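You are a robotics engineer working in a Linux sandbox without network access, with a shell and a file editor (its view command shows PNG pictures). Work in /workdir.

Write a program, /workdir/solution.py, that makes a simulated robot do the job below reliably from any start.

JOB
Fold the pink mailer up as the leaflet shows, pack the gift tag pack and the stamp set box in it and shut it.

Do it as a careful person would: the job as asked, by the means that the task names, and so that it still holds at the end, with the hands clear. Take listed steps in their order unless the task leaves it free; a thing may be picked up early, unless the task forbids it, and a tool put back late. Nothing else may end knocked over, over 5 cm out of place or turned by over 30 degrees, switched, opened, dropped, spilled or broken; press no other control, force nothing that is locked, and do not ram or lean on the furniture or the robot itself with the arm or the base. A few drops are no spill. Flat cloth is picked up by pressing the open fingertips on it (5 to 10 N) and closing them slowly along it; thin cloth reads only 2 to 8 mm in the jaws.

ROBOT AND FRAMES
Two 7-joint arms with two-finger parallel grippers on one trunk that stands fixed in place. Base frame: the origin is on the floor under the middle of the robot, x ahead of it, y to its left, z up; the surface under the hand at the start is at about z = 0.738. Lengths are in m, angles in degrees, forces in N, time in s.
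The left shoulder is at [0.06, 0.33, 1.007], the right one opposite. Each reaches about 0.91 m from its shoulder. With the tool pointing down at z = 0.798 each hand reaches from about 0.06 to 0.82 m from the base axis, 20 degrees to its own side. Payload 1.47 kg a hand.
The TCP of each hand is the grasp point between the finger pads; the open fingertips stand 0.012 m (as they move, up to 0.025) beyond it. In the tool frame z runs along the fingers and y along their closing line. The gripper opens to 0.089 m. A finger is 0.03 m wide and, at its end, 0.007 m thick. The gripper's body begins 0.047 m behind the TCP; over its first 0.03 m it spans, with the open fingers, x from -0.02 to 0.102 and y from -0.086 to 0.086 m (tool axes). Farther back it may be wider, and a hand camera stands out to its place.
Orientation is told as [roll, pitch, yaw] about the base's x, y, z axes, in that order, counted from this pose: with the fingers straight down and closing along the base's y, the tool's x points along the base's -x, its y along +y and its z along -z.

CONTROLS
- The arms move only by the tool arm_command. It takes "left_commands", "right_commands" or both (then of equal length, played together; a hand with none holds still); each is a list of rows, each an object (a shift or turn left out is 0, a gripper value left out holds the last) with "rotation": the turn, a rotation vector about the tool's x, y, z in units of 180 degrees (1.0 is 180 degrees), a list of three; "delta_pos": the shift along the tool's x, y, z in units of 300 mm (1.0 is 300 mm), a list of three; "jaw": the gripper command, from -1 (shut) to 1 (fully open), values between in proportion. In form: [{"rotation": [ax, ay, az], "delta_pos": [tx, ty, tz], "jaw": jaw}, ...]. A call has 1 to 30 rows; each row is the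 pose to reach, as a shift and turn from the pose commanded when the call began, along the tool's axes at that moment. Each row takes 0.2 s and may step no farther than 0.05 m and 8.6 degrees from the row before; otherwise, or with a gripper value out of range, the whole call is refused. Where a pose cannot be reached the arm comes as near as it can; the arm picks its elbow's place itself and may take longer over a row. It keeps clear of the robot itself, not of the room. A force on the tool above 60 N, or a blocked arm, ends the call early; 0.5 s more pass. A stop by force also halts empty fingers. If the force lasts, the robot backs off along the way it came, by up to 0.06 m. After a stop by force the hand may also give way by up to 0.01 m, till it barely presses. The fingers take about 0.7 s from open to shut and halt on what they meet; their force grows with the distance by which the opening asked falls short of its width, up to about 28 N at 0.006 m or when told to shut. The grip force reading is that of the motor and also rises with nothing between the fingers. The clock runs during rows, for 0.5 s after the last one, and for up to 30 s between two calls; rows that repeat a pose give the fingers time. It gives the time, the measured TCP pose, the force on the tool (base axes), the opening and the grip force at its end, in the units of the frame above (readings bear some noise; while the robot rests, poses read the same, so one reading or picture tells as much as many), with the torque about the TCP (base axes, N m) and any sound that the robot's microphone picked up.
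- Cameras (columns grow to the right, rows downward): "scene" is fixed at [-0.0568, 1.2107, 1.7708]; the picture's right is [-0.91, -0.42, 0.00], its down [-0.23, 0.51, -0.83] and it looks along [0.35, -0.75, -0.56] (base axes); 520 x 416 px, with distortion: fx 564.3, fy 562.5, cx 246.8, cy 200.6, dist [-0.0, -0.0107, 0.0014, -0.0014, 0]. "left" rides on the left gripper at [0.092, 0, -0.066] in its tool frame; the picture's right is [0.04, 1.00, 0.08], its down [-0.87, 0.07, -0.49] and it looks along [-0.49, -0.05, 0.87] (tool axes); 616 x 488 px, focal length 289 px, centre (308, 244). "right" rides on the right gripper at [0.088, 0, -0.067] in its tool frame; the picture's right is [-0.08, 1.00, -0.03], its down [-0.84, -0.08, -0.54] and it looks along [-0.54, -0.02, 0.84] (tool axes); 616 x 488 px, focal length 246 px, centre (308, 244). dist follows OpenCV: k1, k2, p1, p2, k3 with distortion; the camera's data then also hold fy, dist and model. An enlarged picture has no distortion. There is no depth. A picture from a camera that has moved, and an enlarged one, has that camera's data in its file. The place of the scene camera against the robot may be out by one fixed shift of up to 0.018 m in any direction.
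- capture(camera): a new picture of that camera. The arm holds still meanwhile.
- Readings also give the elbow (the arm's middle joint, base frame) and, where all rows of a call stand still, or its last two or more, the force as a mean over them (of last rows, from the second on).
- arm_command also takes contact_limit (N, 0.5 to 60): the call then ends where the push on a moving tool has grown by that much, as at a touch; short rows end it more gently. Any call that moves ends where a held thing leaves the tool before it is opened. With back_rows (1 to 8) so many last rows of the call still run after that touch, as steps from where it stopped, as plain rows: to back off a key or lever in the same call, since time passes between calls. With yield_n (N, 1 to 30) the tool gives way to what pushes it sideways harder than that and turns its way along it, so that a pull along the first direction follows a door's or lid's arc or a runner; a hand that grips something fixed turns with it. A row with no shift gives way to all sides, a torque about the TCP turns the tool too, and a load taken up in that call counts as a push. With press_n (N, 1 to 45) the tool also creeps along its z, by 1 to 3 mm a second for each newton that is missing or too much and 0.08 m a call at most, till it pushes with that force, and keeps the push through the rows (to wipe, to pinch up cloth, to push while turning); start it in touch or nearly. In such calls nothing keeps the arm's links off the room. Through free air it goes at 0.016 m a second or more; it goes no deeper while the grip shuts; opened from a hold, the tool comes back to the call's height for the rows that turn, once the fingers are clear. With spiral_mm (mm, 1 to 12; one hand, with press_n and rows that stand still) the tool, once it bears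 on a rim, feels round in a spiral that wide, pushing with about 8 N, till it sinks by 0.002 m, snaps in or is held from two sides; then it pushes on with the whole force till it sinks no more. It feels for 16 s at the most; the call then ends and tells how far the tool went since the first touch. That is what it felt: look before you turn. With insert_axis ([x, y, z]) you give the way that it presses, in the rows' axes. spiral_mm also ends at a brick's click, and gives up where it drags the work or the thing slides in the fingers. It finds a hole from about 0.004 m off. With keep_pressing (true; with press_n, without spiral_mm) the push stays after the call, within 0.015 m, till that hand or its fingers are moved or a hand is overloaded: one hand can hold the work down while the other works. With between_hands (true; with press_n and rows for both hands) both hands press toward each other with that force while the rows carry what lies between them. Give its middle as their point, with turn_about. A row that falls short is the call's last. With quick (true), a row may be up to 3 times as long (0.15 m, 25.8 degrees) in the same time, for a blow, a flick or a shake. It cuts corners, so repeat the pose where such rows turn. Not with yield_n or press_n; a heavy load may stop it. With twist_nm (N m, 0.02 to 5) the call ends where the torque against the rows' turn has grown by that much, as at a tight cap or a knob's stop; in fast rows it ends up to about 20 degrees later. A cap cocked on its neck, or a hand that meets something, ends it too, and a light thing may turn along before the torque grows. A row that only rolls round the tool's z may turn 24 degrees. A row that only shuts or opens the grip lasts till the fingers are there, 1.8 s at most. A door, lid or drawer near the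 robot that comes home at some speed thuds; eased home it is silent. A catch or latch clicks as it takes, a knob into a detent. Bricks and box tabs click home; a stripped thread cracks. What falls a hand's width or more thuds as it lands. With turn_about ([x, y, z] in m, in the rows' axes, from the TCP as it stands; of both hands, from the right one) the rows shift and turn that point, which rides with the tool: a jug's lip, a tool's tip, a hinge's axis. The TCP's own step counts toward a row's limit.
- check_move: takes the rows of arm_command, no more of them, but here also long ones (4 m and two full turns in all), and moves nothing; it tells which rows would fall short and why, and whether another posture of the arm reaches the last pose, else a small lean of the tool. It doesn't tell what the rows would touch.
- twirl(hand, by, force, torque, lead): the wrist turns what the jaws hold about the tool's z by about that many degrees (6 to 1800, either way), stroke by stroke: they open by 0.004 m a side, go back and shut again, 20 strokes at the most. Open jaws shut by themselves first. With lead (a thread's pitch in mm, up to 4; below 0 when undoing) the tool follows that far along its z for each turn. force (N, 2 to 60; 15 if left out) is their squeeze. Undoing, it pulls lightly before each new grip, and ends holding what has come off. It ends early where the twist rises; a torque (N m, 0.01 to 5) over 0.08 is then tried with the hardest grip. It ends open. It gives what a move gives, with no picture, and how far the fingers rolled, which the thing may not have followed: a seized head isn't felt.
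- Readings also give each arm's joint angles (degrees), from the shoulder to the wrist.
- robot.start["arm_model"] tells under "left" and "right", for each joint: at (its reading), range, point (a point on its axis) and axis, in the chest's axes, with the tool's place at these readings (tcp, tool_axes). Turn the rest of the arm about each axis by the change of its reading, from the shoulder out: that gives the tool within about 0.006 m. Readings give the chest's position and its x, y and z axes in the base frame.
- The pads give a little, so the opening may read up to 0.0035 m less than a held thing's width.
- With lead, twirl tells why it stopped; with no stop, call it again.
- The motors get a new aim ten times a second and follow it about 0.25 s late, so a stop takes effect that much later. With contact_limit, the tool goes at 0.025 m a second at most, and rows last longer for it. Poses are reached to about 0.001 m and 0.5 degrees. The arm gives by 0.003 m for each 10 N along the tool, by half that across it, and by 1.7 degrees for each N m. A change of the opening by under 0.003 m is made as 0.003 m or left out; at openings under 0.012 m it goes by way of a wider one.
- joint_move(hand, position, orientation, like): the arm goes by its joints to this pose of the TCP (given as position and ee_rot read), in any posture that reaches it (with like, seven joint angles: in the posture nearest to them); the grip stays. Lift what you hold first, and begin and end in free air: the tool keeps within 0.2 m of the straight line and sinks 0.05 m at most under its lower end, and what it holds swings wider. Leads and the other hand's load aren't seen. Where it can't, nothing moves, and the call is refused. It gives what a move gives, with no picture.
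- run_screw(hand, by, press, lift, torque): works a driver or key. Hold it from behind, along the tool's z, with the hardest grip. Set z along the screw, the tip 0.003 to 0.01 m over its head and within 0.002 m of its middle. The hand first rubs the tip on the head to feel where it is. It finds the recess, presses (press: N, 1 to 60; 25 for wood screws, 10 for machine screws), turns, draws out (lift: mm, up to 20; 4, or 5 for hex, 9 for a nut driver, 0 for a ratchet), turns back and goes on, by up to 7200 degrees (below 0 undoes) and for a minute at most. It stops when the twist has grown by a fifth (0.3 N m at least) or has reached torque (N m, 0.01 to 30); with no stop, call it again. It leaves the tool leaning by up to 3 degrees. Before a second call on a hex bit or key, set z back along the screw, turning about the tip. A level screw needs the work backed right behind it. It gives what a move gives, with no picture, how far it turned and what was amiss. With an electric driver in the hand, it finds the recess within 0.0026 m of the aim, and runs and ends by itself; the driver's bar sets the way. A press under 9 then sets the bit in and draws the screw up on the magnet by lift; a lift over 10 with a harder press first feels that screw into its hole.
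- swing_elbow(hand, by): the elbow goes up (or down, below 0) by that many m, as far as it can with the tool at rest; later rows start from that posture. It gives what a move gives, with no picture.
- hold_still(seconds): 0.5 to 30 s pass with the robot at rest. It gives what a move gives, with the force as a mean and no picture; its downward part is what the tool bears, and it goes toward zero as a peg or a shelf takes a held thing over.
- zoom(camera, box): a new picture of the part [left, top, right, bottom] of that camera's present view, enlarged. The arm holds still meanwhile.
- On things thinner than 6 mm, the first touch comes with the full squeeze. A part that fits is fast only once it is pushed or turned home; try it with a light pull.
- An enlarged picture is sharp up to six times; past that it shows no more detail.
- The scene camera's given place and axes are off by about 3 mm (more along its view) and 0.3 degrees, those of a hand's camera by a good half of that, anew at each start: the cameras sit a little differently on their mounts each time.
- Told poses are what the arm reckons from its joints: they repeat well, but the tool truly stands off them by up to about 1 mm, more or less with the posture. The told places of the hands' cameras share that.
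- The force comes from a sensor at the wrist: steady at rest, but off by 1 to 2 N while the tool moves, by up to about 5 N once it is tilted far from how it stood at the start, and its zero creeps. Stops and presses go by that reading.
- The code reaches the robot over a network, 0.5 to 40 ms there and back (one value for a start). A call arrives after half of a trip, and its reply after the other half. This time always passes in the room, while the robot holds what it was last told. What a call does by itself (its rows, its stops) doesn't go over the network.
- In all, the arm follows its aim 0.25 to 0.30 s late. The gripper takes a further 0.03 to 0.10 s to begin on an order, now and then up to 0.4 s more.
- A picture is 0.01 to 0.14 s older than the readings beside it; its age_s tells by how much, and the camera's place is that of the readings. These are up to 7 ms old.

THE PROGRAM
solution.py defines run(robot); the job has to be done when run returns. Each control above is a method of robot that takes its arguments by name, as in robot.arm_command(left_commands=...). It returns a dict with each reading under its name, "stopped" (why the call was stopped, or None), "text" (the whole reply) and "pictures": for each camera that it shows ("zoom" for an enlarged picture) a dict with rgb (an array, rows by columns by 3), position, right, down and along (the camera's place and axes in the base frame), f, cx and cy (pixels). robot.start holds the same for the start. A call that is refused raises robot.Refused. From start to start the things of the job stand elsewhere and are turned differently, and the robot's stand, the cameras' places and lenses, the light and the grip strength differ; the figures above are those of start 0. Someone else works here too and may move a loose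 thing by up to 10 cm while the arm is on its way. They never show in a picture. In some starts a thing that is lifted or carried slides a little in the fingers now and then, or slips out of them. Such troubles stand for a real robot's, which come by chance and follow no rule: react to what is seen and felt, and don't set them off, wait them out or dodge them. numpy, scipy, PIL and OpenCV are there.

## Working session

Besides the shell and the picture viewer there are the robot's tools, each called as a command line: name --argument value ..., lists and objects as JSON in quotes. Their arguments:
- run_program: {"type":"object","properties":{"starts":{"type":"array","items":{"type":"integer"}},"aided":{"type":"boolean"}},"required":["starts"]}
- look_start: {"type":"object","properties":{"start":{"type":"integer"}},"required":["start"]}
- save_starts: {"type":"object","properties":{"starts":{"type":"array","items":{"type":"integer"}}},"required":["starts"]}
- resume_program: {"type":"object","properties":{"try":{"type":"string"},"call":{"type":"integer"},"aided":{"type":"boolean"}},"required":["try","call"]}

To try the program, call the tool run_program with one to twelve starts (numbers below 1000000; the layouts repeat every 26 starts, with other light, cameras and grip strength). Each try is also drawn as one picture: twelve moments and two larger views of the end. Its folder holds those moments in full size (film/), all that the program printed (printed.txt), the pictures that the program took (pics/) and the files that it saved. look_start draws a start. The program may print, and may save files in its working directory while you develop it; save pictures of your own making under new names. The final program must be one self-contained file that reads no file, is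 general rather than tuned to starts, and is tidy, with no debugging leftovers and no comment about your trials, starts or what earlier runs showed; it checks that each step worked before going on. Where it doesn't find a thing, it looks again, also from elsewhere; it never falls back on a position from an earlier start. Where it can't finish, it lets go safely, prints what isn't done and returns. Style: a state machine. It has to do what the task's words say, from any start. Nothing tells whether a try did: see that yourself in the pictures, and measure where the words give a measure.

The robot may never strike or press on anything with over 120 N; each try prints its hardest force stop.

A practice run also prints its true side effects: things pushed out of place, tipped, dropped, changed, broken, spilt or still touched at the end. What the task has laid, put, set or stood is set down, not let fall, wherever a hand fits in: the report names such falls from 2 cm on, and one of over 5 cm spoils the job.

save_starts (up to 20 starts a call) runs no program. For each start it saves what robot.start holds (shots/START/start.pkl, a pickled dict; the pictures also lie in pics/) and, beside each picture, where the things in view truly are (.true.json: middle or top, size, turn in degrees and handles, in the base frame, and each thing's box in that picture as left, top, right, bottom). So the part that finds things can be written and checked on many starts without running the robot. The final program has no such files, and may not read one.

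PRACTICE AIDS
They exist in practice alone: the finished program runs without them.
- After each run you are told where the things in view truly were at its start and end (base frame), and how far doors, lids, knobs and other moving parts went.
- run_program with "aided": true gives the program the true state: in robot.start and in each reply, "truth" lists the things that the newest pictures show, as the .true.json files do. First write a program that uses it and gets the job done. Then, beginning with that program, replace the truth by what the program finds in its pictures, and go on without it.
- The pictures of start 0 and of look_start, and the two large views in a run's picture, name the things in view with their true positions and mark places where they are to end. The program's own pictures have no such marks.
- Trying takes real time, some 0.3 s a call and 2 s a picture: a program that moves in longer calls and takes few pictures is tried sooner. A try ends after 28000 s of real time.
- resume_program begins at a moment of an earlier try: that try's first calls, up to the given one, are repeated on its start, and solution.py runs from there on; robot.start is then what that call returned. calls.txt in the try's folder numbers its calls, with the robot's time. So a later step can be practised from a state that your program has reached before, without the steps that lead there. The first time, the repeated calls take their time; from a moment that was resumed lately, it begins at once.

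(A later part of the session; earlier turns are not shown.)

```bash
cd /workdir && sed -n 480,900p solution.py
```

```text
def mismatch(views, state):
    """The share of the mailer in this state that is at odds with the views."""
    wrong = whole = 0
    for due, seen, free in compared(views, state, 0.25):
        near = cv2.dilate(due, np.ones((15, 15))) > 0.5
        wrong += np.sum(free & near & (np.abs(due - seen) > 0.5))
        whole += np.sum(free & (due > 0.5))
    return (wrong + 10) / (whole + 10)


def best_of(views, choices, scale=0.5):
    """Of these (state, penalty) pairs the state that suits the views best."""
    def cost(choice):
        return choice[1] + sum(np.sum((due - seen)[free] ** 2) for due, seen, free in compared(views, choice[0], scale))
    return min(choices, key=cost)[0]


def search_near(views, state):
    """The rough state of a mailer that has been shifted or turned."""
    for shifts, turns in ((range(-120, 121, 40), range(-180, 180, 15)), (range(-28, 29, 14), range(-12, 13, 6))):
        trials = [{**state, 'x': state['x'] + x, 'y': state['y'] + y, 'heading': state['heading'] + turn}
                  for x, y, turn in itertools.product(shifts, shifts, turns)]
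        state = best_of(views, [(trial, 0) for trial in trials], 0.125)
    return state


def find_blank(views, table):
    """Searches the whole table for the flat blank.  Returns its rough state."""
    cell = 5
    xs, ys = np.arange(50, 1050, cell), np.arange(-700, 700, cell)
    votes = np.array([view.sample(view.pink, grid(xs, ys, [table + BOARD])[:, :, 0]) - 0.5 for view in views])
    evidence = np.float32(np.nansum(votes, 0) / np.maximum(np.isfinite(votes).sum(0), 1))
    reach, found = SWEEP // cell + 5, []
    for heading in range(-180, 180, 4):
        frame = Frame(Frame([0, 0, 0], heading).to_base(-HUB), heading)
        template = np.zeros((2 * reach + 1,) * 2, np.float32)
        for outline, _ in folded(frame, {}).values():
            cv2.fillPoly(template, [np.round(outline[:, 1::-1] / cell + reach).astype(np.int32)], 1)
        template = 2 * template - cv2.dilate(template, np.ones((7, 7)))
        _, score, _, (column, row) = cv2.minMaxLoc(cv2.matchTemplate(evidence, template, cv2.TM_CCORR))
        found.append((score, xs[row + reach] + frame.origin[0], ys[column + reach] + frame.origin[1], heading))
    _, x, y, heading = max(found)
    return {'x': x, 'y': y, 'z': table, 'heading': heading}


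def find_edge(views, hub):
    """The table's near edge, as a frame that lies on it opposite the hub and heads into the table, or None."""
    depths, found = np.arange(-380, -90, 2.0), []
    for heading in np.arange(-30, 30.1, 0.5):
        points = Frame(hub, heading).to_base(grid(np.arange(-350, 351, 7.0), depths, [0])[:, :, 0])
        steps = []
        for view in views:
            colour = view.sample(view.rgb, points)
            colour[~(view.sample(view.pink, points) < 0.5) | (colour[..., 1] < 0.45) | (points[..., 0] < 235)] = np.nan
            steps.append(np.abs(colour[:, 4:] - colour[:, :-4]).sum(-1))
        steps = np.concatenate(steps)
        seen = np.isfinite(steps).sum(0) > 40
        strength = np.nanpercentile(steps[:, seen], 30, axis=0)
        found += [(value, depth, heading) for value, depth in zip(strength - np.median(strength), depths[2:-2][seen])]
    edge, found = None, [line for line in found if line[0] > 0.06]
    while found:
        strength, depth, heading = max(found)
        edge = Frame(Frame(hub, heading).to_base([0, depth, 0]), heading)
        found = [line for line in found if line[0] > 0.3 * strength and line[1] > depth + 14]
    return edge


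# Each item's colours, as weights of red, green and blue: its border, then the emblem on its white label.
ITEMS = {'gift tag pack': (((0.5, 0, -0.5), (0, 1, -1)), (-0.5, 1, -0.5)),
         'stamp set box': (((-1, 0.5, 0.5), (-1.2, 1.2, 0)), (1, -0.5, -0.5))}
ITEM_HEIGHT = 17
CONTENTS = grid([-64, 64], [-52, 48], [BOARD, BOARD + ITEM_HEIGHT]).reshape(-1, 3)
PLACE = {'x': 20, 'y': 20, 'heading': 8}


class Item:
    """A small box whose length lies along the v axis of its frame."""

    def __init__(self, x, y, z, heading, width, length):
        self.values = np.array([x, y, z, heading, width, length], float)
        self.frame, self.width, self.length = Frame([x, y, z], heading), width, length

    def corners(self):
        return self.frame.to_base(grid([-0.5, 0.5], [-0.5, 0.5], [0, 1]).reshape(-1, 3) * [self.width, self.length, ITEM_HEIGHT])


def item_outlines(view, name):
    """Outlines, in pixels, of whatever has this item's colour round its emblem or, lying face down, all over."""
    borders, emblem = ITEMS[name]
    rgb = cv2.GaussianBlur(view.rgb, (3, 3), 0.6)
    border = np.min([tint(rgb, weights) for weights in borders], 0)
    marked = tint(rgb, emblem) > 0.15
    for level in (0.08, 0.16):
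        blobs = cv2.dilate(np.uint8(border > level), np.ones((5, 5)))
        for blob in cv2.findContours(blobs, cv2.RETR_EXTERNAL, cv2.CHAIN_APPROX_SIMPLE)[0]:
            blob = cv2.convexHull(blob)
            if cv2.contourArea(blob) < 250:
                continue
            inside = cv2.fillConvexPoly(np.zeros_like(blobs), blob, 1) > 0
            rim = inside & (border > max(0.07, 0.33 * np.percentile(border[inside], 95)))
            plain = rim.sum() > 0.65 * inside.sum()
            if plain or rim.sum() > 30 and (marked & inside & ~rim).sum() > 0.008 * inside.sum():
                yield cv2.convexHull(cv2.findNonZero(np.uint8(rim)))[:, 0].astype(float), plain


def fit_item(view, outline, guess, spreads):
    """The item near the guess that fills this outline best, and by how many mm it misses."""
    ways = np.array([cos(np.arange(0, 360, 7.5)), sin(np.arange(0, 360, 7.5))])
    pixel = np.linalg.norm(guess.frame.origin - view.origin) / view.focal

    def misses(values):
        return ((view.project(Item(*values).corners()) @ ways).max(0) - (outline @ ways).max(0) - 0.5) * pixel
    values = least_squares(lambda values: np.r_[misses(values) / 3, (values - guess.values) / spreads], guess.values).x
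    return Item(*values), np.abs(misses(values)).mean()


def find_item(views, name, height):
    """The item as it lies at this height, from the view that shows it best, or None."""
    found = []
    for view in views:
        for outline, plain in item_outlines(view, name):
            low, high = (np.float32(view.meet(outline, z)[:, :2]) for z in (height, height + ITEM_HEIGHT))
            area, common = cv2.intersectConvexConvex(cv2.convexHull(low), cv2.convexHull(high))
            if not 2000 < area < 8000 or low[:, 0].min() < 150:
                continue
            middle, sides, angle = cv2.minAreaRect(common)
            guess = Item(*middle, height, wrap(angle + 90 * (sides[1] > sides[0]), 180), *sorted(sides))
            item, miss = fit_item(view, outline, guess, [30, 30, 0.1, 30, 30, 30])
            cut_off = np.isnan(view.sample(view.pink, item.corners()[None])).any()
            if miss < 3 and 36 < item.width < 62 and 1.45 < item.length / item.width < 2.1:
                doubt = miss + 3 * cut_off + 6 * plain + np.linalg.norm(item.frame.origin - view.origin) / 300
                found.append((doubt, len(found), item))
    return min(found)[2] if found else None


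class Eyes:
    """Keeps track of where the mailer is and how far each crease is folded.  Loose panels may stand at any angle."""

    def __init__(self, robot, hands):
        self.robot, self.hands = robot, hands
        self.cameras = {hand: Camera(hand) for hand in HANDS}
        self.state, self.touches, self.loose, self.filled = {'z': NOMINAL_TABLE}, [], [], False

    def views(self, hands):
        return [View(self.robot.capture(camera=hand)['pictures'][hand], self.cameras[hand], self.hands) for hand in hands]

    def expect(self, frame=None, angles=()):
        if frame:
            self.state.update(x=frame.origin[0], y=frame.origin[1], heading=wrap(frame.heading))
        self.state.update(angles)

    def find_flat(self, views):
        state = fit(views, find_blank(views, self.state['z']), {**PLACE, 'z': 15}, (0.125, 0.25, 0.5))
        if mismatch(views, state) > 0.15:
            raise Trouble('the flat mailer is not to be seen')
        self.state = state

    def calibrate(self, views):
        """Learns the errors of the cameras from several views of the flat blank."""
        if max(mismatch([view], self.state) for view in views) > 0.15:
            raise Trouble('the mailer has been moved')
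        spreads = {(camera, i): spread for camera in self.cameras.values() for i, spread in enumerate(CAMERA_SPREAD)}
        self.state = fit(views, self.state, {**PLACE, 'z': 10, **spreads}, (0.25, 1))
        for camera in self.cameras.values():
            camera.error = np.array([self.state.pop((camera, i)) for i in range(len(CAMERA_SPREAD))])

    def touched(self, height):
        """Takes the table's height from where the fingers have met it."""
        self.touches.append(height)
        for camera in self.cameras.values():
            camera.rise += np.median(self.touches) - self.state['z']
        self.state['z'] = np.median(self.touches)

    def measure(self, views):
        """Measures the mailer's place and its loose panels.  Returns how far it was from its expected place."""
        for searching in (False, True):
            state = search_near(views, self.state) if searching else self.state
            for view in views if self.filled else ():
                view.hide(frame_of(state).to_base(CONTENTS))
            spreads = {**PLACE, **{wall: 5 for wall in ('front wall', 'back wall') if state.get(wall, 0) > 20}}
            state = fit(views, state, spreads, (0.125, 0.25, 0.5))
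            for panel in self.loose:
                state = best_of(views, [({**state, panel: state[panel] + change}, min(abs(change), 30) / 2)
                                        for change in range(-150, 151, 10) if -60 < state[panel] + change < 115])
            state = fit(views, state, {**spreads, **dict.fromkeys(self.loose, 6)}, (0.25, 0.5, 1) if self.loose else (1,))
            misfit = mismatch(views, state)
            if misfit < 0.2:
                break
        else:
            raise Trouble('the mailer does not look as it should')
        moved = np.linalg.norm(frame_of(state).to_base(CONTENTS) - frame_of(self.state).to_base(CONTENTS), axis=1).max()
        self.state = {**state, 'heading': wrap(state['heading'])}
        return moved


# ---------------------------------------------------------------- working on the mailer

TURN_DEPTH = 170                # how far from the table's edge the blank's hub lies while it is turned
REACH = 670                     # level distance from its shoulder up to which a hand can stand upright
HAND_LENGTH = 290               # from the fingertips to the wrist
ASIDE = 140                     # how far the mailer is drawn away from a hand that comes in low from the side
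GRIP_HEIGHT = 8                 # of the fingertips over an item's bottom
VANTAGES = ((200, 500, 360), (320, 480, 340), (130, 560, 340), (260, 400, 380))


def about_hub(hub, heading):
    return Frame(Frame(hub, heading).to_base(-HUB), heading)


class Worker:
    """The robot at the table.  edge lies on the table's near edge; bench is where the mailer is worked on."""

    def __init__(self, robot):
        self.hands = Hands(robot)
        self.eyes = Eyes(robot, self.hands)
        self.shoulder = {hand: np.array(robot.start['arm_model'][hand]['point'][1][:2]) * 1000 for hand in HANDS}
        self.vantages = itertools.cycle(VANTAGES)
        self.edge = self.bench = self.holder = None
        self.items, self.packed, self.rolled = {}, {}, set()

    @property
    def frame(self):
        return frame_of(self.eyes.state)

    def angle(self, panel):
        return self.eyes.state.get(panel, 0)

    def overhang(self, v):
        return -self.edge.from_base(self.frame.to_base([0, v, 0]))[1]

    def distance(self, hand, point):
        return np.linalg.norm(point[:2] - self.shoulder[hand])

    def nearer_first(self, point):
        return sorted(HANDS, key=lambda hand: self.distance(hand, point))

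    def go(self, hand, *poses, **options):
        return self.hands.move({hand: list(poses)}, **options)

    # looking

    def from_above(self, vantage):
        self.leave_front_wall()
        room = Frame([0, 0, self.eyes.state['z']], 0)
        self.hands.travel({hand: [room.pose(hand, *vantage, 180, near=17)] * 3 for hand in HANDS})
        return self.eyes.views(HANDS)

    def lookout(self, hand):
        u = self.bench.from_base(self.frame.origin)[0] * SIDE[hand]
        folded_up = self.angle(f'{hand} outer wall') / 90
        return self.bench.pose(hand, u + 150, 15, 200 + 30 * folded_up, 270, out=20 + 13 * folded_up)

    def aside(self, hand):
        """Where an idle hand leaves the other one room over the mailer."""
        return self.lookout(hand).but(self.bench.axes[:, 0] * SIDE[hand] * 130)

    def from_the_sides(self):
        free = [hand for hand in HANDS if hand != self.holder]
        self.hands.travel({hand: [self.lookout(hand)] * 3 for hand in free})
        for hand in free:
            self.hands.raise_elbow(hand)
        return self.eyes.views(free)

    def watch(self):
        self.eyes.measure(self.from_the_sides())

    @contextlib.contextmanager
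    def folding(self, angles):
        """Brackets the strokes that are to leave panels at these angles, and measures what they did."""
        self.eyes.loose = list(angles)
        yield
        self.eyes.expect(angles=angles)
        self.watch()
        self.eyes.loose = []

    def confirm(self, *hands):
        """A last look before a hand meets the mailer."""
        moved = self.eyes.measure(self.eyes.views(hands))
        if moved > 8:
            raise Trouble('the mailer has been moved')

    def survey(self):
        for hand in HANDS:
            self.hands.raise_elbow(hand)
        views = self.from_above(next(self.vantages))
        self.eyes.find_flat(views)
        self.edge = find_edge(views, self.frame.to_base(HUB))
        if not self.edge:
            raise Trouble("the table's edge is not to be seen")
        depth = np.clip(500 + self.edge.from_base([0, 0, 0])[1], 110, 190)
        self.bench = Frame(self.edge.to_base([0, depth, 0]), self.edge.heading)
        self.eyes.calibrate(views + self.from_the_sides())
        self.items = {name: find_item(views, name, self.frame.origin[2]) for name in ITEMS}

    def locate(self, name):
        """The item as it was last seen.  Where it has been lost, it is searched for."""
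        for vantage in VANTAGES:
            self.items[name] = self.items[name] or find_item(self.from_above(vantage), name, self.frame.origin[2])
            if self.items[name]:
                return self.items[name]
        raise Trouble(f'the {name} is not to be seen')

    # moving the flat blank

    def in_reach(self, hand, pose):
        return 260 < self.distance(hand, pose.point - pose.axes[:, 2] * HAND_LENGTH) < REACH + 20

    def at_rim(self, hand, rim, frames):
        """Poses that keep the shut fingertips at a stretch of the flat blank's rim as it passes through frames.

        The hand leans toward its shoulder where the arm's length asks for it, but never back: it would ride up.
        """
        places = [Frame(frame.to_base(rim[0]), frame.heading + bearing(rim[1]) - 90) for frame in frames]
        halves, poses = round((150 + SIDE[hand] * places[len(places) // 2].heading) / 180), []
        for place in places:
            distance = self.distance(hand, place.origin)
            lean = np.interp(distance, [REACH, REACH + 90], [0, 18])
            out, back, _ = place.from_base([*self.shoulder[hand], 0]) * lean / distance
            poses.append(place.pose(hand, 0, 0, 0, 180 * halves, out=out * SIDE[hand], near=max(-back, 3),
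                                    spot=(15.5 * (-1) ** halves, 0, 0)))
        return poses

    def slide(self, frames, rims, pins):
        """Pushes the flat blank through these frames by its rim, {hand: stretch}, pinned by {hand: pose}."""
        paths = {hand: self.at_rim(hand, rim, frames) for hand, rim in rims.items()}
        beside = {hand: paths[hand][0].but(self.frame.axes @ rims[hand][1] * 8 + Z * 7) for hand in rims}
        self.hands.travel({hand: [pose.but(Z * 100)] * 3 for hand, pose in {**beside, **pins}.items()})
        self.confirm(*HANDS)
        for hand, pose in pins.items():
            self.hands.press(hand, pose, 7)
        self.hands.move({hand: [pose] for hand, pose in beside.items()})
        self.hands.move({hand: [pose] * 8 for hand, pose in beside.items()}, press_n=4)
        height = {hand: (pose.point - pose.tcp + self.hands.pose[hand].tcp)[2] for hand, pose in beside.items()}
        self.eyes.touched(min(height.values()))
        self.edge.origin[2] = self.bench.origin[2] = self.frame.origin[2]
        self.hands.move({hand: [pose.but(Z * (height[hand] - pose.point[2])) for pose in path + path[-1:]]
                         for hand, path in paths.items()}, stride=8, press_n=4)
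        self.hands.lift(*HANDS)
        self.eyes.expect(frames[-1])
        self.watch()

    def swivel(self, turn):
        """Turns the flat blank about a pinned point, as far as one stroke goes, and so draws it to TURN_DEPTH."""
        hub = self.frame.to_base(HUB)
        shift = (self.edge.to_base([0, TURN_DEPTH, 0]) - hub) * [1, 1, 0]
        most = 50 if abs(shift @ self.edge.axes[:, 1]) > 25 else 110
        for angle, share in itertools.product(np.arange(min(abs(turn) + 3, most), 8, -8) * np.sign(turn), (1, 0.4)):
            arm = shift / 2 + np.cross(Z, shift) / 2 / math.tan(math.radians(angle / 2))
            pole = hub + arm * share * CORE / max(np.linalg.norm(arm), CORE)
            frames = [Frame(pole + rotation(Z * part) @ (self.frame.origin - pole), self.frame.heading + part)
                      for part in np.linspace(0, angle, 12)]
            for (spot, normal), hand in itertools.product(RIMS, HANDS):
                track = np.array([frame.to_base(spot + 5 * normal) for frame in frames])
                lever = np.cross(self.frame.axes @ normal, track[0] - pole)[2] * np.sign(turn)
                if (lever > 120 and ((track - pole) @ self.edge.axes[:, 0] * SIDE[hand]).min() > 10
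                        and self.edge.from_base(track)[:, 1].min() > 15
                        and all(self.in_reach(hand, pose) for pose in self.at_rim(hand, (spot, normal), frames))):
                    pin = Frame(pole, self.edge.heading).pose(OTHER[hand], 0, 0, BOARD, 270, out=25, spot=(15, 0, 0))
                    return self.slide(frames, {hand: (spot, normal)}, {OTHER[hand]: pin})
        raise Trouble('the hands cannot reach round the blank')

    def line_up(self):
        """One stroke toward having the front wall hang over the table's edge."""
        turn = wrap(self.edge.heading + 180 - self.frame.heading)
        if abs(turn) > 15:
            return self.swivel(turn)
        start = self.frame.to_base(HUB)
        end = self.edge.to_base([self.edge.from_base(start)[0], 129, 0])
        way = np.sign((start - end) @ self.frame.axes[:, 1])
        frames = [about_hub(start + (end - start) * share, self.frame.heading + turn * share) for share in np.linspace(0, 1, 5)]
        return self.slide(frames, {hand: (np.array([-SIDE[hand] * 175, way * 50, 0]), way * Y) for hand in HANDS}, {})

    # the front and back walls

    def pusher_and_holder(self):
        return sorted(HANDS, key=lambda hand: abs(self.distance(hand, self.edge.to_base([0, 100, 0])) - 510))

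    def crease(self, hand, arc):
        """Holds a wall so far over that it springs back to upright."""
        def reached():
            tcp, axes = self.hands.measured(hand)
            return 180 - math.degrees(math.asin(min((self.frame.from_base(tcp + axes @ [15, 0, 24])[2] - 2.8) / 50, 1)))
        for depth in (2, 4, 5, 6, 7, 8, 9, 10):
            self.go(hand, arc(min(reached() + 5, 150)).but(-Z * depth))
            if reached() > 149 or np.linalg.norm(self.hands.force(hand)) > 32:
                break
        if reached() < 135:
            raise Trouble('the wall did not fold over')
        self.hands.wait(7)
        self.go(hand, arc(reached()), arc(130), stride=8)

    def sidelong(self, hand):
        """The lean that keeps the wrist of a hand at the table's edge between the bases of the arms."""
        return SIDE[hand] * np.clip(self.edge.to_base([0, -180, 0])[1] * 0.15, -24, 24)

    def fold_front_wall(self):
        pusher, holder = self.pusher_and_holder()
        sidelong = self.sidelong(pusher) - 4

        def tip(v, z, near=33, out=sidelong, u=25):
            return self.frame.turned(180).pose(pusher, u, v, z, 180, out, near, spot=(15, 0, 0))

        def arc(angle):
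            radius = np.interp(angle, [30, 60], [52, 50])
            return tip(-54 - radius * cos(angle), 1.5 + radius * sin(angle),
                       np.interp(angle, [30, 80, 125], [33, 45, 26]), np.interp(angle, [85, 125], [sidelong, 0]))

        def hold(z):
            return self.frame.turned(180).pose(holder, 22, 42, z, 180, near=-14, jaw=65, spot=(14, 0, 0))
        self.hands.travel({pusher: [tip(-128, 170, 20), tip(-128, 70)], holder: [self.hands.pose[holder], *[hold(40)] * 3]})
        self.confirm(*HANDS)
        self.hands.press(holder, hold(3), 24)
        with self.folding({'front wall': 88, 'left front ear': -20, 'right front ear': -20}):
            self.go(pusher, tip(-124, -14), *map(arc, range(-16, 135, 15)), stride=20)
            self.crease(pusher, arc)
            self.go(pusher, arc(115), arc(95), arc(76), tip(-105, 90), tip(-110, 120, 12, 0, 115))
            self.hands.lift(holder)
            self.go(holder, hold(110))

    def wall_grip(self, hand, angle, jaw, height=28, out=20, frame=None):
        return (frame or self.frame).pose(hand, 33, 54 + height * cos(angle), 1.5 + height * sin(angle), 270,
```

```bash
cd /workdir && sed -n 900,1360p solution.py
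```

```text
        return (frame or self.frame).pose(hand, 33, 54 + height * cos(angle), 1.5 + height * sin(angle), 270,
                                          out=out, near=angle - 90, jaw=jaw)

    def grip_front_wall(self, hand, **how):
        def at(jaw, height=28):
            return self.wall_grip(hand, self.angle('front wall'), jaw, height, **how)
        self.hands.travel({hand: [at(40, 90)] * 3})
        self.confirm(*HANDS)
        self.holder = hand
        self.go(hand, at(40), at(0), at(0))
        if not 0.8 < self.hands.opening(hand) < 6:
            raise Trouble('the front wall is not between the fingers')

    def leave_front_wall(self, angle=87, out=20):
        hand, self.holder = self.holder, None
        if hand:
            self.go(hand, *[self.wall_grip(hand, angle, jaw, height, out)
                            for jaw, height in ((0, 28), (40, 28), (40, 28), (40, 90))])
            self.watch()

    def turn_round(self):
        """Drags the blank round by its front wall till the lid hangs over the table's edge."""
        hand, idle = self.nearer_first(self.edge.to_base([0, 290, 0]))
        heading = wrap(self.frame.heading - 90 * SIDE[hand]) + 90 * SIDE[hand]
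        self.hands.travel({idle: [self.aside(idle)]})
        self.grip_front_wall(hand, out=0, frame=Frame(self.frame.origin, heading))
        overhang = np.interp(-self.edge.from_base([0, 0, 0])[1], [330, 450], [32, 70])
        frames = [about_hub(self.edge.to_base([0, TURN_DEPTH, 0]), part) for part in np.linspace(heading, self.edge.heading, 24)]
        frames.append(about_hub(self.edge.to_base([0, 227 - overhang, 0]), self.edge.heading))
        self.go(hand, *[self.wall_grip(hand, 100, 0, out=0, frame=frame) for frame in frames], swing=8.5, holding=True)
        self.eyes.expect(frames[-1])
        self.leave_front_wall(92, out=0)

    def fold_back_wall(self):
        """The push begins under the tuck flap.  It draws in only once the lid is steep, or the lid's crease would give."""
        pusher, holder = self.pusher_and_holder()
        sidelong = self.sidelong(pusher) + 4

        def tip(v, z, u=-50, near=50, out=0):
            return self.frame.pose(pusher, u, v, z, 180, out, near, spot=(15, 0, 0))

        def arc(angle):
            radius = np.interp(angle, [0, 30, 60, 82, 92, 105, 115, 125], [204, 207, 206, 185, 150, 100, 70, 50])
            return tip(-54 - radius * cos(angle), 1.5 + radius * sin(angle), np.interp(angle, [90, 115], [-30, -50]),
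                       np.interp(angle, [30, 65, 100, 130], [33, 50, 50, 26]), np.interp(angle, [70, 115], [sidelong, 0]))

        def hold(z, u=164):
            return self.frame.pose(holder, u, 8, z, 270, out=35, jaw=55, spot=(15, 0, 0))
        self.hands.travel({pusher: [tip(-270, 130, 30, 20, sidelong / 2), tip(-286, 60, -30, 33, sidelong)],
                           holder: [hold(130), *[hold(90)] * 3]})
        self.confirm(*HANDS)
        self.hands.press(holder, hold(3), 22)
        with self.folding({'back wall': 88, 'left back ear': -20, 'right back ear': -20}):
            self.go(pusher, tip(-283, -15, -30, 33, sidelong), arc(-4.5), *map(arc, range(8, 83, 8)))
            self.go(pusher, *map(arc, (82, 92, 105, 115, 125, 130)), stride=20)
            self.crease(pusher, arc)
            self.go(pusher, tip(-38, 46), tip(-58, 48), tip(-100, 48), tip(-170, 90, 30, 15))
            self.hands.lift(holder)
            self.go(holder, hold(100, 185))
            self.hands.travel({pusher: [tip(-160, 140, 180, 10), self.frame.pose(pusher, 220, -90, 170, 200, near=10)]})

    # the ears and the side walls

    def hold(self, hand, aside=0):
        """Takes the mailer by its front wall and sets it on the bench, so far toward this hand's side."""
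        if self.holder != hand:
            self.leave_front_wall()
            self.grip_front_wall(hand)
        self.eyes.expect(Frame(self.bench.to_base([SIDE[hand] * aside, 0, 0]), self.bench.heading), {'front wall': 88})
        self.hands.move({hand: [self.wall_grip(hand, 88, 0)], OTHER[hand]: [self.lookout(OTHER[hand])] * 3}, holding=True)
        self.hands.raise_elbow(OTHER[hand])
        self.confirm(OTHER[hand])

    def fold_ears(self, pusher):
        def tip(u, v, z=24):
            return self.frame.pose(pusher, u, v, z, 180, out=np.interp(u, [110, 160], [55, 42]))
        self.hold(OTHER[pusher])
        self.hands.travel({pusher: [tip(160, 0, 60)]})
        stroke = [(160, 112), (110, 112), (118, 88), (118, 70), (110, 45), (93, 23), (75, 9), (60, 13), (55, 21)]
        with self.folding({f'{pusher} back ear': 85, f'{pusher} front ear': 85}):
            for way in (-1, 1):
                self.go(pusher, tip(160, 0, 30), *[tip(u, way * v) for u, v in stroke])
                self.hands.wait(2)
                self.go(pusher, tip(60, way * 13), tip(110, way * 13))
            self.go(pusher, tip(160, 0, 60))

    def raise_back_wall(self, pusher):
        """Pushes the lid upright by its wing, so that the back ear fits under the side wall's top."""
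        def tip(u, v):
            return self.frame.pose(pusher, u, v, 125, 180, out=55)
        self.hands.travel({pusher: [tip(165, 0), tip(165, -115)]})
        self.go(pusher, tip(112, -115), *[tip(112, -58)] * 3, tip(112, -80), tip(170, -80))
        self.eyes.expect(angles={'back wall': 88})

    def roll_side_wall(self, pusher):
        """Rolls a side wall over the ears.  Returns whether its tabs clicked home and it bears a finger."""
        holder = OTHER[pusher]

        def tip(u, z, out=45, jaw=0):
            return self.frame.pose(pusher, u, 4, z, 180, out=out, near=-5, jaw=jaw, spot=(0, 0, 1))

        def arc(angle, radius=106, **how):
            return tip(88.3 + radius * cos(angle), 1.5 + radius * sin(angle), **how)

        def pinch(u, z):
            return tip(u, z, -8, 96.5 - u)
        self.hold(holder, 50 if self.angle(f'{holder} outer wall') > 80 else 0)
        self.raise_back_wall(pusher)
        self.hands.heard = ''
        panels = self.eyes.loose = [f'{pusher} {part}' for part in ('outer wall', 'wall top', 'inner wall')]
        if pusher in self.rolled:
            self.go(pusher, tip(165, 110), tip(115, 78, 36, 54), tip(60, 74, 30, 54), tip(52, 66, 24, 52))
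        else:
            tipped = self.wall_grip(holder, 88, 0).swung(self.frame.to_base([SIDE[holder] * 89, 0, 0]),
                                                         self.frame.axes[:, 1] * SIDE[holder] * 9)
            self.hands.move({holder: [tipped], pusher: [tip(234, 70, 36), tip(234, 9, 36)]}, holding=True)
            self.go(pusher, tip(196, 9), holding=True)
            self.hands.move({holder: [self.wall_grip(holder, 89, 0)], pusher: [arc(12), arc(20)]}, holding=True)
            self.go(pusher, arc(32), arc(45), arc(60, 100), arc(75, 98, out=42, jaw=25), arc(88, 96, out=40, jaw=50),
                    tip(74, 94, 36, 54), tip(60, 82, 30, 54), tip(52, 66, 24, 54))
            self.rolled.add(pusher)
        for _ in range(5):
            self.go(pusher, tip(50, 53, 16, 50), tip(48, 40, 7, 46), tip(48, 27, -3, 45), pinch(55.5, 19), pinch(61, 15), stride=8)
            if self.hands.force(pusher)[2] > 10:
                continue
            # The tabs jam on the floor unless the fingertip rises as it pushes them toward their slots.
            self.go(pusher, pinch(69, 19), *[pinch(80, 21)] * 2, stride=2.5)
            self.go(pusher, tip(82, 21, -8, 12), *[tip(86, z, -8, 4) for z in (21, 21, 21, 21, 21, 16, 12, 12)])
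            self.go(pusher, *[pinch(66, 15)] * 3)
            if 'click' in self.hands.heard:
                break
        self.go(pusher, tip(70, 16, 0, 30), tip(70, 80, 0, 30), tip(83, 80, 0, 0))
        self.hands.press(pusher, tip(83, 66, 0, 0), 18)
        latched = 'click' in self.hands.heard and self.frame.from_base(self.hands.pose[pusher].point)[2] > 56
        self.hands.lift(pusher)
        self.go(pusher, tip(83, 90, 0, 0), tip(130, 120, 10, 0))
        self.eyes.expect(angles=zip(panels, (90, 90, 90) if latched else (50, 52, 62)))
        self.eyes.expect(angles={f'{pusher} front ear': 90, f'{pusher} back ear': 90})
        self.eyes.loose = [] if latched else panels[:1]
        return latched

    # the items

    def inside(self, item):
        return (np.abs(self.frame.from_base(item.frame.origin)[:2]) < [80, 52]).all()

    def hand_for(self, item):
        return 'right' if self.bench.from_base(item.frame.origin)[0] > 0 else 'left'

    def take(self, name):
        """Grips an item across its width.  Returns the hand and the item."""
        def at(z, jaw):
            return item.frame.pose(hand, 0, 0, z, 180, out, near, jaw=item.width + jaw)
        item = self.locate(name)
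        hand = self.hand_for(item)
        ground, out, near, play = 0, 0, -5, 26
        if self.inside(item):
            ground, out, near, play = BOARD, -0.2 * SIDE[hand] * self.frame.from_base(item.frame.origin)[0], -9, 10
            self.hands.travel({OTHER[hand]: [self.aside(OTHER[hand])]})
        for _ in range(3):
            self.hands.travel({hand: [at(200, play)]})
            self.hands.travel({hand: [at(70, play)] * 4})
            aim, item = item, find_item(self.eyes.views([hand]), name, self.frame.origin[2] + ground)
            self.items[name] = item
            if not item:
                raise Trouble(f'the {name} is no longer where it was')
            item.frame = aim.frame.moved(item.frame.origin, wrap(item.frame.heading - aim.frame.heading, 180))
            if np.abs(item.corners() - aim.corners()).max() < 25:
                break
        self.go(hand, at(30, play))
        if not self.go(hand, at(GRIP_HEIGHT + 3, play), stride=5, contact_limit=8):
            raise Trouble(f'a finger met something beside the {name}')
        self.go(hand, *[at(GRIP_HEIGHT, -4)] * 3)
        if not -3 < self.hands.opening(hand) - item.width < 6:
            raise Trouble(f'the {name} is not between the fingers')
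        self.hands.load[hand] = self.hands.pose[hand]
        return hand, item

    def set_down(self, hand, pose):
        """Lowers the item in this hand till it rests, which it should at this pose, and lets go of it."""
        self.go(hand, pose.but(-Z * 4), stride=4, contact_limit=4.5, holding=True)
        here = self.hands.pose[hand].but(Z, jaw=pose.jaw + 9)
        if here.point[2] > pose.point[2] + ITEM_HEIGHT + 3:
            raise Trouble('the item met something on its way down')
        del self.hands.load[hand]
        self.go(hand, here, here, here, here.but(Z * 100))

    def way_out(self, name):
        """The shift that takes this item out of the circle that the blank sweeps as it is turned."""
        u, v, _ = self.edge.from_base(self.locate(name).corners()).T
        lack = np.sqrt(np.maximum((SWEEP + 8) ** 2 - (v - TURN_DEPTH) ** 2, 0)) - u * np.sign(u.sum())
        return self.edge.axes[:, 0] * np.sign(u.sum()) * max(lack.max(), 0)

    def clear(self, name):
        hand, item = self.take(name)
        held = self.hands.pose[hand]
        shift = self.way_out(name) + self.edge.axes[:, 0] * SIDE[hand] * 6
        self.go(hand, held.but(Z * 6), held.but(Z * 6 + shift), holding=True)
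        self.set_down(hand, held.but(shift))
        self.items[name] = find_item(self.eyes.views([hand]), name, self.frame.origin[2])
        self.watch()

    def look_inside(self, hand, name):
        """Notes the item as packed where it lies in one half of the mailer, clear of the wings and the tuck flap."""
        above, here = self.frame.pose(hand, -35, 8, 190, 270), self.hands.pose[hand]
        self.hands.travel({hand: [here.but(Z * (above.point - here.point)), *[above] * 3],
                           OTHER[hand]: [self.aside(OTHER[hand])]})
        item = self.items[name] = find_item(self.eyes.views([hand]), name, self.frame.origin[2] + BOARD)
        if item:
            u, v, _ = self.frame.from_base(item.corners()).T
            if np.abs(u).max() < 74 and np.abs(v + 5).max() < 55 and (self.packed or u.min() * u.max() > 0):
                self.packed[name] = u.mean()
        self.watch()

    def past_the_wing(self, pose, other):
        """The pose at which the way between one over the mailer and another one has passed the lid's wing."""
        across = self.frame.axes[:, 0]
        return pose.but(across * np.clip((other.point - pose.point) @ across, -180, 180))

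    def pack(self, name):
        self.leave_front_wall()
        hand, item = self.take(name)
        held = self.hands.pose[hand]
        way = -1 if any(u * SIDE[hand] > 0 for u in self.packed.values()) else 1
        self.eyes.measure(self.eyes.views([OTHER[hand]]))
        self.eyes.filled = True

        def put(height, slid=0):
            return self.frame.pose(hand, way * (58 - item.width / 2), item.length / 2 - 48 - slid, GRIP_HEIGHT + height,
                                   180, out=-6 * way, near=-9, jaw=held.jaw)
        self.hands.move({hand: [held.but(Z * 80), self.past_the_wing(put(82, -9), held), put(82, -9), put(77), put(77)],
                         OTHER[hand]: [self.aside(OTHER[hand])]}, holding=True)
        carried = find_item(self.eyes.views([hand]), name, self.frame.origin[2] + 77)
        slid = (carried.frame.origin - put(77).point) @ self.frame.axes[:, 1] + 4 if carried else 0
        slid -= np.clip(slid, -3, 3)
        self.confirm(hand)
        self.go(hand, put(72, slid), holding=True)
        self.set_down(hand, put(BOARD, slid))
        self.look_inside(hand, name)

    # the lid

    def fold_tuck(self, pusher):
        def on_tuck(angle, u=44, jaw=0):
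            upright = self.frame.pose(pusher, u, -58, 178 + u * .36, 90, out=70, jaw=jaw)
            return upright.swung(self.frame.to_base([0, -58, 166.5]), self.frame.axes[:, 0] * -angle)
        self.hold(OTHER[pusher], ASIDE)
        self.hands.travel({pusher: [on_tuck(0, 130, 70)] * 2})
        with self.folding({'tuck flap': 62}):
            self.go(pusher, on_tuck(0, jaw=70), *[on_tuck(0)] * 3)
            self.go(pusher, *map(on_tuck, np.linspace(0, 122, 12)))
            self.go(pusher, *map(on_tuck, np.linspace(122, 66, 5)), *[on_tuck(66, jaw=40)] * 2, on_tuck(66, 130, 40))

    def fold_wing(self, pusher):
        def tip(u, v, jaw=0, z=118):
            return self.frame.pose(pusher, u, v - 56, z, 90, out=72, jaw=jaw, spot=(0, 0, -1))
        self.hold(OTHER[pusher], ASIDE)
        self.hands.travel({pusher: [tip(160, 0, z=175), tip(145, -40, z=160)]})
        with self.folding({f'{pusher} lid wing': 92}):
            self.go(pusher, tip(112, -40), tip(112, -5), tip(107, 14, 25), tip(95, 28, 50), tip(77, 34, 60))
            self.go(pusher, tip(55, 27, 50), tip(45, 18, 30), *[tip(45, 11, 13)] * 2)
            self.hands.wait(3)
            self.go(pusher, tip(50, 25, 45), tip(75, 30, 50), tip(120, 30, 50))

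    def shut(self):
        """Closes the lid with the tuck flap caged between the fingers, against the other hand as a stop."""
        pusher, holder = self.nearer_first(self.bench.origin)
        self.hold(self.holder or pusher)
        self.leave_front_wall()

        def behind(u, v, z):
            place = Frame(self.frame.to_base([SIDE[holder] * u, v, 0]), self.frame.heading - SIDE[holder] * 24)
            return place.pose(holder, 0, 0, z, 180, out=55, spot=(15.5, 0, 0))

        def cage(lid, tuck, near=0, lift=0, jaw=None):
            v = 104.6 * sin(lid) + 30 * sin(lid + tuck) - 1.5 * cos(lid + tuck)
            z = 104.6 * cos(lid) + 30 * cos(lid + tuck) + 1.5 * sin(lid + tuck)
            jaw = jaw or (v * cos(lid) - z * sin(lid) + 1.5) / cos(lid + near)
            return self.frame.pose(pusher, 0, v - 54, z + 62.3 + lift, 270, near=near, jaw=jaw, spot=(0, 0, 1))

        def top(v, z, jaw=75, near=-5):
            return self.frame.pose(pusher, 0, v, z, 270, near=near, jaw=jaw, spot=(0, 0, -1))
        self.hands.travel({holder: [behind(190, -20, 170), behind(170, -90, 120), *[behind(120, -90, 60)] * 2]})
        self.confirm(pusher)
        self.go(holder, behind(0, -80, 35), behind(0, -57, 35))
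        self.hands.travel({pusher: [self.lookout(pusher).but(jaw=65), *[cage(0, 60, lift=45, jaw=65)] * 2]})
        with self.folding({'lid': 91, 'tuck flap': 90}):
            self.go(pusher, cage(-2, 60, jaw=65), cage(3, 85, jaw=65), cage(10, 105, jaw=55), cage(12, 107), stride=15)
            self.go(pusher, cage(20, 112), cage(32, 118), cage(45, 123, -5), stride=15)
            self.go(pusher, cage(58, 125, -10), stride=15)
            self.go(pusher, cage(69, 122, -12), stride=10)
            self.go(pusher, top(-4, 76), stride=3)
            self.go(pusher, top(-3, 65), stride=10)
            self.go(pusher, top(-2, 90), top(35, 90, 0, 0))
            self.hands.press(pusher, top(35, 64, 0, 0), 10)
            self.hands.lift(pusher)
            self.go(pusher, top(35, 130, 0, 0))
            self.go(holder, behind(0, -80, 35), behind(120, -90, 110))

    # letting go

    def let_go(self):
        """Puts back what is carried, opens the fingers and draws both hands back and up."""
        for hand, taken in list(self.hands.load.items()):
            if self.hands.opening(hand) > taken.jaw + 1:
                raised = self.hands.pose[hand].but(Z * (taken.point[2] + 80 - self.hands.pose[hand].point[2]))
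                self.go(hand, raised, self.past_the_wing(raised, taken), taken.but(Z * 80), taken.but(Z * 25))
                self.set_down(hand, taken)
        self.hands.load, self.holder = {}, None
        for hand in HANDS:
            self.hands.draw_back(hand, self.frame.origin[2] + 200)


# ---------------------------------------------------------------- the state machine

class State(enum.Enum):
    """The job's steps in their order, and the state that follows a trouble."""
    SURVEY = 'finding the mailer'
    LINE_UP = "laying it at the table's edge"
    FRONT_WALL = 'folding the front wall'
    BACK_WALL = 'folding the back wall'
    EARS = 'folding the ears in'
    SIDE_WALLS = 'rolling the side walls'
    PACK = 'packing the items'
    FLAPS = 'folding the tuck flap and the wings'
    SHUT = 'shutting the lid'
    DONE = 'done'
    RECOVER = 'letting go and looking again'


MOST_VISITS = 16                # of one step
MOST_RECOVERIES = 5             # in one step


class Job(Worker):
    """Each state checks what was last seen, works on what is amiss, if anything, and names the next state."""

    def __init__(self, robot):
        super().__init__(robot)
        self.step, self.latched = State.SURVEY, set()

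    def on_survey(self):
        self.survey()
        return State.LINE_UP

    def lined_up(self):
        return abs(wrap(self.edge.heading + 180 - self.frame.heading)) < 5 and 22 < self.overhang(114.4) < 38

    def cleared(self):
        """Moves one item that is in the blank's way.  Returns whether none was."""
        for name in ITEMS:
            if self.way_out(name).any():
                self.clear(name)
                return False
        return True

    def on_line_up(self):
        if self.lined_up():
            return State.FRONT_WALL
        if self.cleared():
            self.line_up()
        return State.LINE_UP

    def on_front_wall(self):
        if self.angle('front wall') > 72:
            return State.BACK_WALL
        if not self.lined_up():
            return State.LINE_UP
        self.fold_front_wall()
        return State.FRONT_WALL

    def on_back_wall(self):
        if self.angle('back wall') > 78:
            return State.EARS
        if abs(wrap(self.edge.heading - self.frame.heading)) < 6 and 22 < self.overhang(-273) < 85:
            self.fold_back_wall()
        else:
            self.turn_round()
        return State.BACK_WALL

    def on_ears(self):
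        for hand in self.nearer_first(self.bench.origin)[::-1]:
            if min(self.angle(f'{hand} front ear'), self.angle(f'{hand} back ear')) < 55:
                self.fold_ears(hand)
                return State.EARS
        return State.SIDE_WALLS

    def on_side_walls(self):
        for hand in self.nearer_first(self.bench.origin):
            if hand not in self.latched:
                if self.roll_side_wall(hand):
                    self.latched.add(hand)
                self.watch()
                return State.SIDE_WALLS
        return State.PACK

    def on_pack(self):
        nearer = self.nearer_first(self.bench.origin)[0]
        for name in ITEMS:
            if self.eyes.filled and name not in self.packed and not self.items[name]:
                self.leave_front_wall()
                self.look_inside(nearer, name)
            if name in self.packed:
                continue
            item = self.locate(name)
            if not self.inside(item) and np.linalg.norm(self.way_out(name)) > 50:
                self.hold(OTHER[self.hand_for(item)], ASIDE)
                self.clear(name)
            elif np.linalg.norm(self.frame.to_base(CONTENTS) - self.bench.to_base(CONTENTS), axis=1).max() > 25:
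                self.hold(self.holder or nearer)
            else:
                self.pack(name)
            return State.PACK
        return State.FLAPS

    def on_flaps(self):
        hands = self.nearer_first(self.bench.origin)
        if self.angle('tuck flap') < 40:
            self.fold_tuck(hands[0])
            return State.FLAPS
        for hand in hands:
            if self.angle(f'{hand} lid wing') < 75:
                self.fold_wing(hand)
                return State.FLAPS
        return State.SHUT

    def on_shut(self):
        if self.angle('lid') > 85:
            return State.DONE
        self.shut()
        return State.SHUT

    def on_recover(self):
        self.let_go()
        if self.step is not State.SURVEY:
            self.items = dict.fromkeys(ITEMS)
            self.watch()
        return self.step


def run(robot):
    job, state, visits = Job(robot), State.SURVEY, collections.Counter()
    while state is not State.DONE:
        if state is not State.RECOVER:
            job.step = state
        visits[state, job.step] += 1
        if visits[state, job.step] > (MOST_RECOVERIES if state is State.RECOVER else MOST_VISITS):
            break
        try:
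            state = getattr(job, f'on_{state.name.lower()}')()
        except (Trouble, robot.Refused) as trouble:
            print(f'While {state.value}: {trouble}')
            state = State.RECOVER
    if state is State.DONE:
        print('The mailer is folded, packed and shut.')
        return
    with contextlib.suppress(Trouble, robot.Refused):
        job.let_go()
    steps = list(State)
    print('Not done:', ', '.join(step.value for step in steps[steps.index(job.step):steps.index(State.DONE)]))
```

run_program --starts '[33,36]'

```text
start 33: the program ran to its end; ended at 400 s after 265 calls; force stops 0; side effects: none; picture: runs/060_start33/film.png
truly, at the start (base frame, m): pink mailer middle [0.512, 0.016, 0.751], turned -84.0 degrees; gift tag pack middle [0.59, 0.325, 0.758], turned 155.0 degrees; pink mailer inside top [0.516, 0.016, 0.752], turned -84.0 degrees; stamp set box middle [0.516, -0.27, 0.757], turned 103.0 degrees; pink mailer left front ear middle [0.418, 0.115, 0.751], turned to -0.0 degrees (shut 90.0, open 0.0); pink mailer left wall top middle [0.497, 0.168, 0.751], turned to 0.0 degrees (shut 90.0, open 0.0); pink mailer left outer wall middle [0.5, 0.134, 0.751], turned to -0.0 degrees (shut 90.0, open 0.0); pink mailer left inner wall middle [0.493, 0.201, 0.751], turned to 0.0 degrees (shut 90.0, open 0.0); pink mailer front wall middle [0.428, 0.007, 0.751], turned to 0.0 degrees (shut 90.0, open 0.0); pink mailer left back ear middle [0.584, 0.132, 0.751], turned to 0.0 degrees (shut 90.0, open 0.0); pink mailer right front ear middle [0.441, -0.101, 0.751], turned to -0.0 degrees (shut 90.0, open 0.0); pink mailer right wall top middle [0.528, -0.136, 0.751], turned to 0.0 degrees (shut 90.0,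 open 0.0); pink mailer right inner wall middle [0.531, -0.169, 0.751], turned to 0.0 degrees (shut 90.0, open 0.0); pink mailer right outer wall middle [0.524, -0.103, 0.751], turned to -0.0 degrees (shut 90.0, open 0.0); pink mailer back wall middle [0.596, 0.024, 0.751], turned to -0.0 degrees (shut 90.0, open 0.0); pink mailer left lid wing middle [0.669, 0.132, 0.751], turned to 0.0 degrees (shut 90.0, open 0.0)
truly, at the end (base frame, m): pink mailer right wall top middle [0.509, 0.102, 0.812], turned to 86.0 degrees (shut 90.0, open 0.0); pink mailer left wall top middle [0.511, -0.068, 0.812], turned to 89.7 degrees (shut 90.0, open 0.0); pink mailer left lid wing middle [0.51, -0.059, 0.787], turned to 92.2 degrees (shut 90.0, open 0.0); pink mailer right lid wing middle [0.509, 0.093, 0.787], turned to 93.0 degrees (shut 90.0, open 0.0); pink mailer left outer wall middle [0.511, -0.071, 0.782], turned to 89.5 degrees (shut 90.0, open 0.0); pink mailer right outer wall middle [0.509, 0.106, 0.782], turned to 89.6 degrees (shut 90.0, open 0.0); pink mailer right inner wall middle [0.509, 0.099, 0.782], turned to 93.3 degrees (shut 90.0, open 0.0); pink mailer left inner wall middle [0.511, -0.064, 0.782], turned to 89.7 degrees (shut 90.0, open 0.0); pink mailer lid middle [0.51, 0.017, 0.809], turned to 91.3 degrees (shut 90.0, open 0.0); pink mailer front wall middle [0.565, 0.018, 0.781], turned to 89.2 degrees (shut 90.0, open 0.0); pink mailer back wall middle [0.457, 0.017, 0.781], turned to 91.2 degrees (shut 90.0, open 0.0); mailer leaflet middle [0.916, 0.092, 0.882], turned -90.0 degrees; pen pot middle [0.541, 0.571, 0.801], turned 28.0 degrees; water mister middle [0.789, 0.485, 0.862], turned 87.0 degrees
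truly, parts that move: pink mailer left front ear turns from 90 (shut) to 0 (open) degrees: -0 at the start, -27.9 to 153.8 on the way, 89.5 at the end; pink mailer left wall top turns from 90 (shut) to 0 (open) degrees: 0 at the start, 0 to 99.2 on the way, 89.7 at the end; pink mailer left outer wall turns from 90 (shut) to 0 (open) degrees: -0 at the start, -0 to 90.4 on the way, 89.5 at the end; pink mailer left inner wall turns from 90 (shut) to 0 (open) degrees: 0 at the start, 0 to 104.4 on the way, 89.7 at the end; pink mailer front wall turns from 90 (shut) to 0 (open) degrees: 0 at the start, 0 to 147 on the way, 89.2 at the end; pink mailer left back ear turns from 90 (shut) to 0 (open) degrees: 0 at the start, -31.5 to 146.7 on the way, 89.5 at the end; pink mailer right front ear turns from 90 (shut) to 0 (open) degrees: -0 at the start, -27.9 to 153.7 on the way, 89.5 at the end; pink mailer right wall top turns from 90 (shut) to 0 (open) degrees: 0 at the start, -0.4 to 95.2 on the way, 86 at the end
The mailer is folded, packed and shut.

start 36: the program ran to its end; ended at 504 s after 343 calls; force stops 0; side effects: none; picture: runs/060_start36/film.png
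truly, at the start (base frame, m): pink mailer middle [0.684, 0.129, 0.742], turned 67.0 degrees; gift tag pack middle [0.649, -0.167, 0.748], turned 44.0 degrees; pink mailer inside top [0.68, 0.13, 0.743], turned 67.0 degrees; stamp set box middle [0.543, 0.376, 0.749], turned -17.0 degrees; pink mailer tuck flap middle [0.457, 0.224, 0.742], turned to -0.0 degrees (shut 90.0, open 0.0); pink mailer lid middle [0.53, 0.193, 0.742], turned to -0.0 degrees (shut 90.0, open 0.0); pink mailer right lid wing middle [0.568, 0.285, 0.742], turned to 0.0 degrees (shut 90.0, open 0.0); pink mailer left lid wing middle [0.491, 0.102, 0.742], turned to 0.0 degrees (shut 90.0, open 0.0); pink mailer back wall middle [0.606, 0.161, 0.742], turned to -0.0 degrees (shut 90.0, open 0.0); pink mailer right back ear middle [0.65, 0.261, 0.742], turned to 0.0 degrees (shut 90.0, open 0.0); pink mailer left back ear middle [0.565, 0.06, 0.742], turned to 0.0 degrees (shut 90.0, open 0.0); pink mailer left inner wall middle [0.612, -0.043, 0.742], turned to 0.0 degrees (shut 90.0, open 0.0); pink mailer left wall top middle [0.625, -0.012, 0.742], turned to 0.0 degrees (shut 90.0, open 0.0); pink mailer left outer wall middle [0.638, 0.019, 0.742], turned to -0.0 degrees (shut 90.0, open 0.0); pink mailer right outer wall middle [0.73, 0.238, 0.742], turned to -0.0 degrees (shut 90.0, open 0.0); pink mailer right wall top middle [0.743, 0.269, 0.742], turned to 0.0 degrees (shut 90.0, open 0.0)
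truly, at the end (base frame, m): pink mailer right wall top middle [0.534, 0.214, 0.803], turned to 88.1 degrees (shut 90.0, open 0.0); pink mailer left wall top middle [0.56, 0.046, 0.803], turned to 84.4 degrees (shut 90.0, open 0.0); pink mailer right lid wing middle [0.534, 0.204, 0.778], turned to 93.1 degrees (shut 90.0, open 0.0); pink mailer right outer wall middle [0.533, 0.217, 0.773], turned to 89.5 degrees (shut 90.0, open 0.0); pink mailer left lid wing middle [0.558, 0.055, 0.778], turned to 94.6 degrees (shut 90.0, open 0.0); pink mailer left outer wall middle [0.561, 0.042, 0.773], turned to 89.6 degrees (shut 90.0, open 0.0); pink mailer right inner wall middle [0.534, 0.21, 0.773], turned to 91.2 degrees (shut 90.0, open 0.0); pink mailer left inner wall middle [0.56, 0.049, 0.773], turned to 94.9 degrees (shut 90.0, open 0.0); pink mailer lid middle [0.547, 0.13, 0.8], turned to 91.3 degrees (shut 90.0, open 0.0); pink mailer front wall middle [0.601, 0.138, 0.772], turned to 89.2 degrees (shut 90.0, open 0.0); pink mailer back wall middle [0.494, 0.121, 0.772], turned to 91.2 degrees (shut 90.0, open 0.0); glue bottle middle [0.584, -0.387, 0.828], turned -172.0 degrees; water mister middle [0.803, -0.342, 0.853], turned -115.0 degrees
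truly, parts that move: pink mailer tuck flap turns from 90 (shut) to 0 (open) degrees: -0 at the start, -0 to 121.2 on the way, 88.2 at the end; pink mailer lid turns from 90 (shut) to 0 (open) degrees: -0 at the start, -1.3 to 91.3 on the way, 91.3 at the end; pink mailer right lid wing turns from 90 (shut) to 0 (open) degrees: 0 at the start, 0 to 164.2 on the way, 93.1 at the end; pink mailer left lid wing turns from 90 (shut) to 0 (open) degrees: 0 at the start, 0 to 165.3 on the way, 94.6 at the end; pink mailer back wall turns from 90 (shut) to 0 (open) degrees: -0 at the start, -0 to 148.1 on the way, 91.2 at the end; pink mailer right back ear turns from 90 (shut) to 0 (open) degrees: 0 at the start, -27.8 to 148.2 on the way, 89.5 at the end; pink mailer left back ear turns from 90 (shut) to 0 (open) degrees: 0 at the start, -27.8 to 145.3 on the way, 89.5 at the end; pink mailer left inner wall turns from 90 (shut) to 0 (open) degrees: 0 at the start, 0 to 107 on the way, 94.9 at the end
While packing the items: stopped in row 6 (right hand): the held thing left the tool; the commanded pose is now the measured one
The mailer is folded, packed and shut.
```

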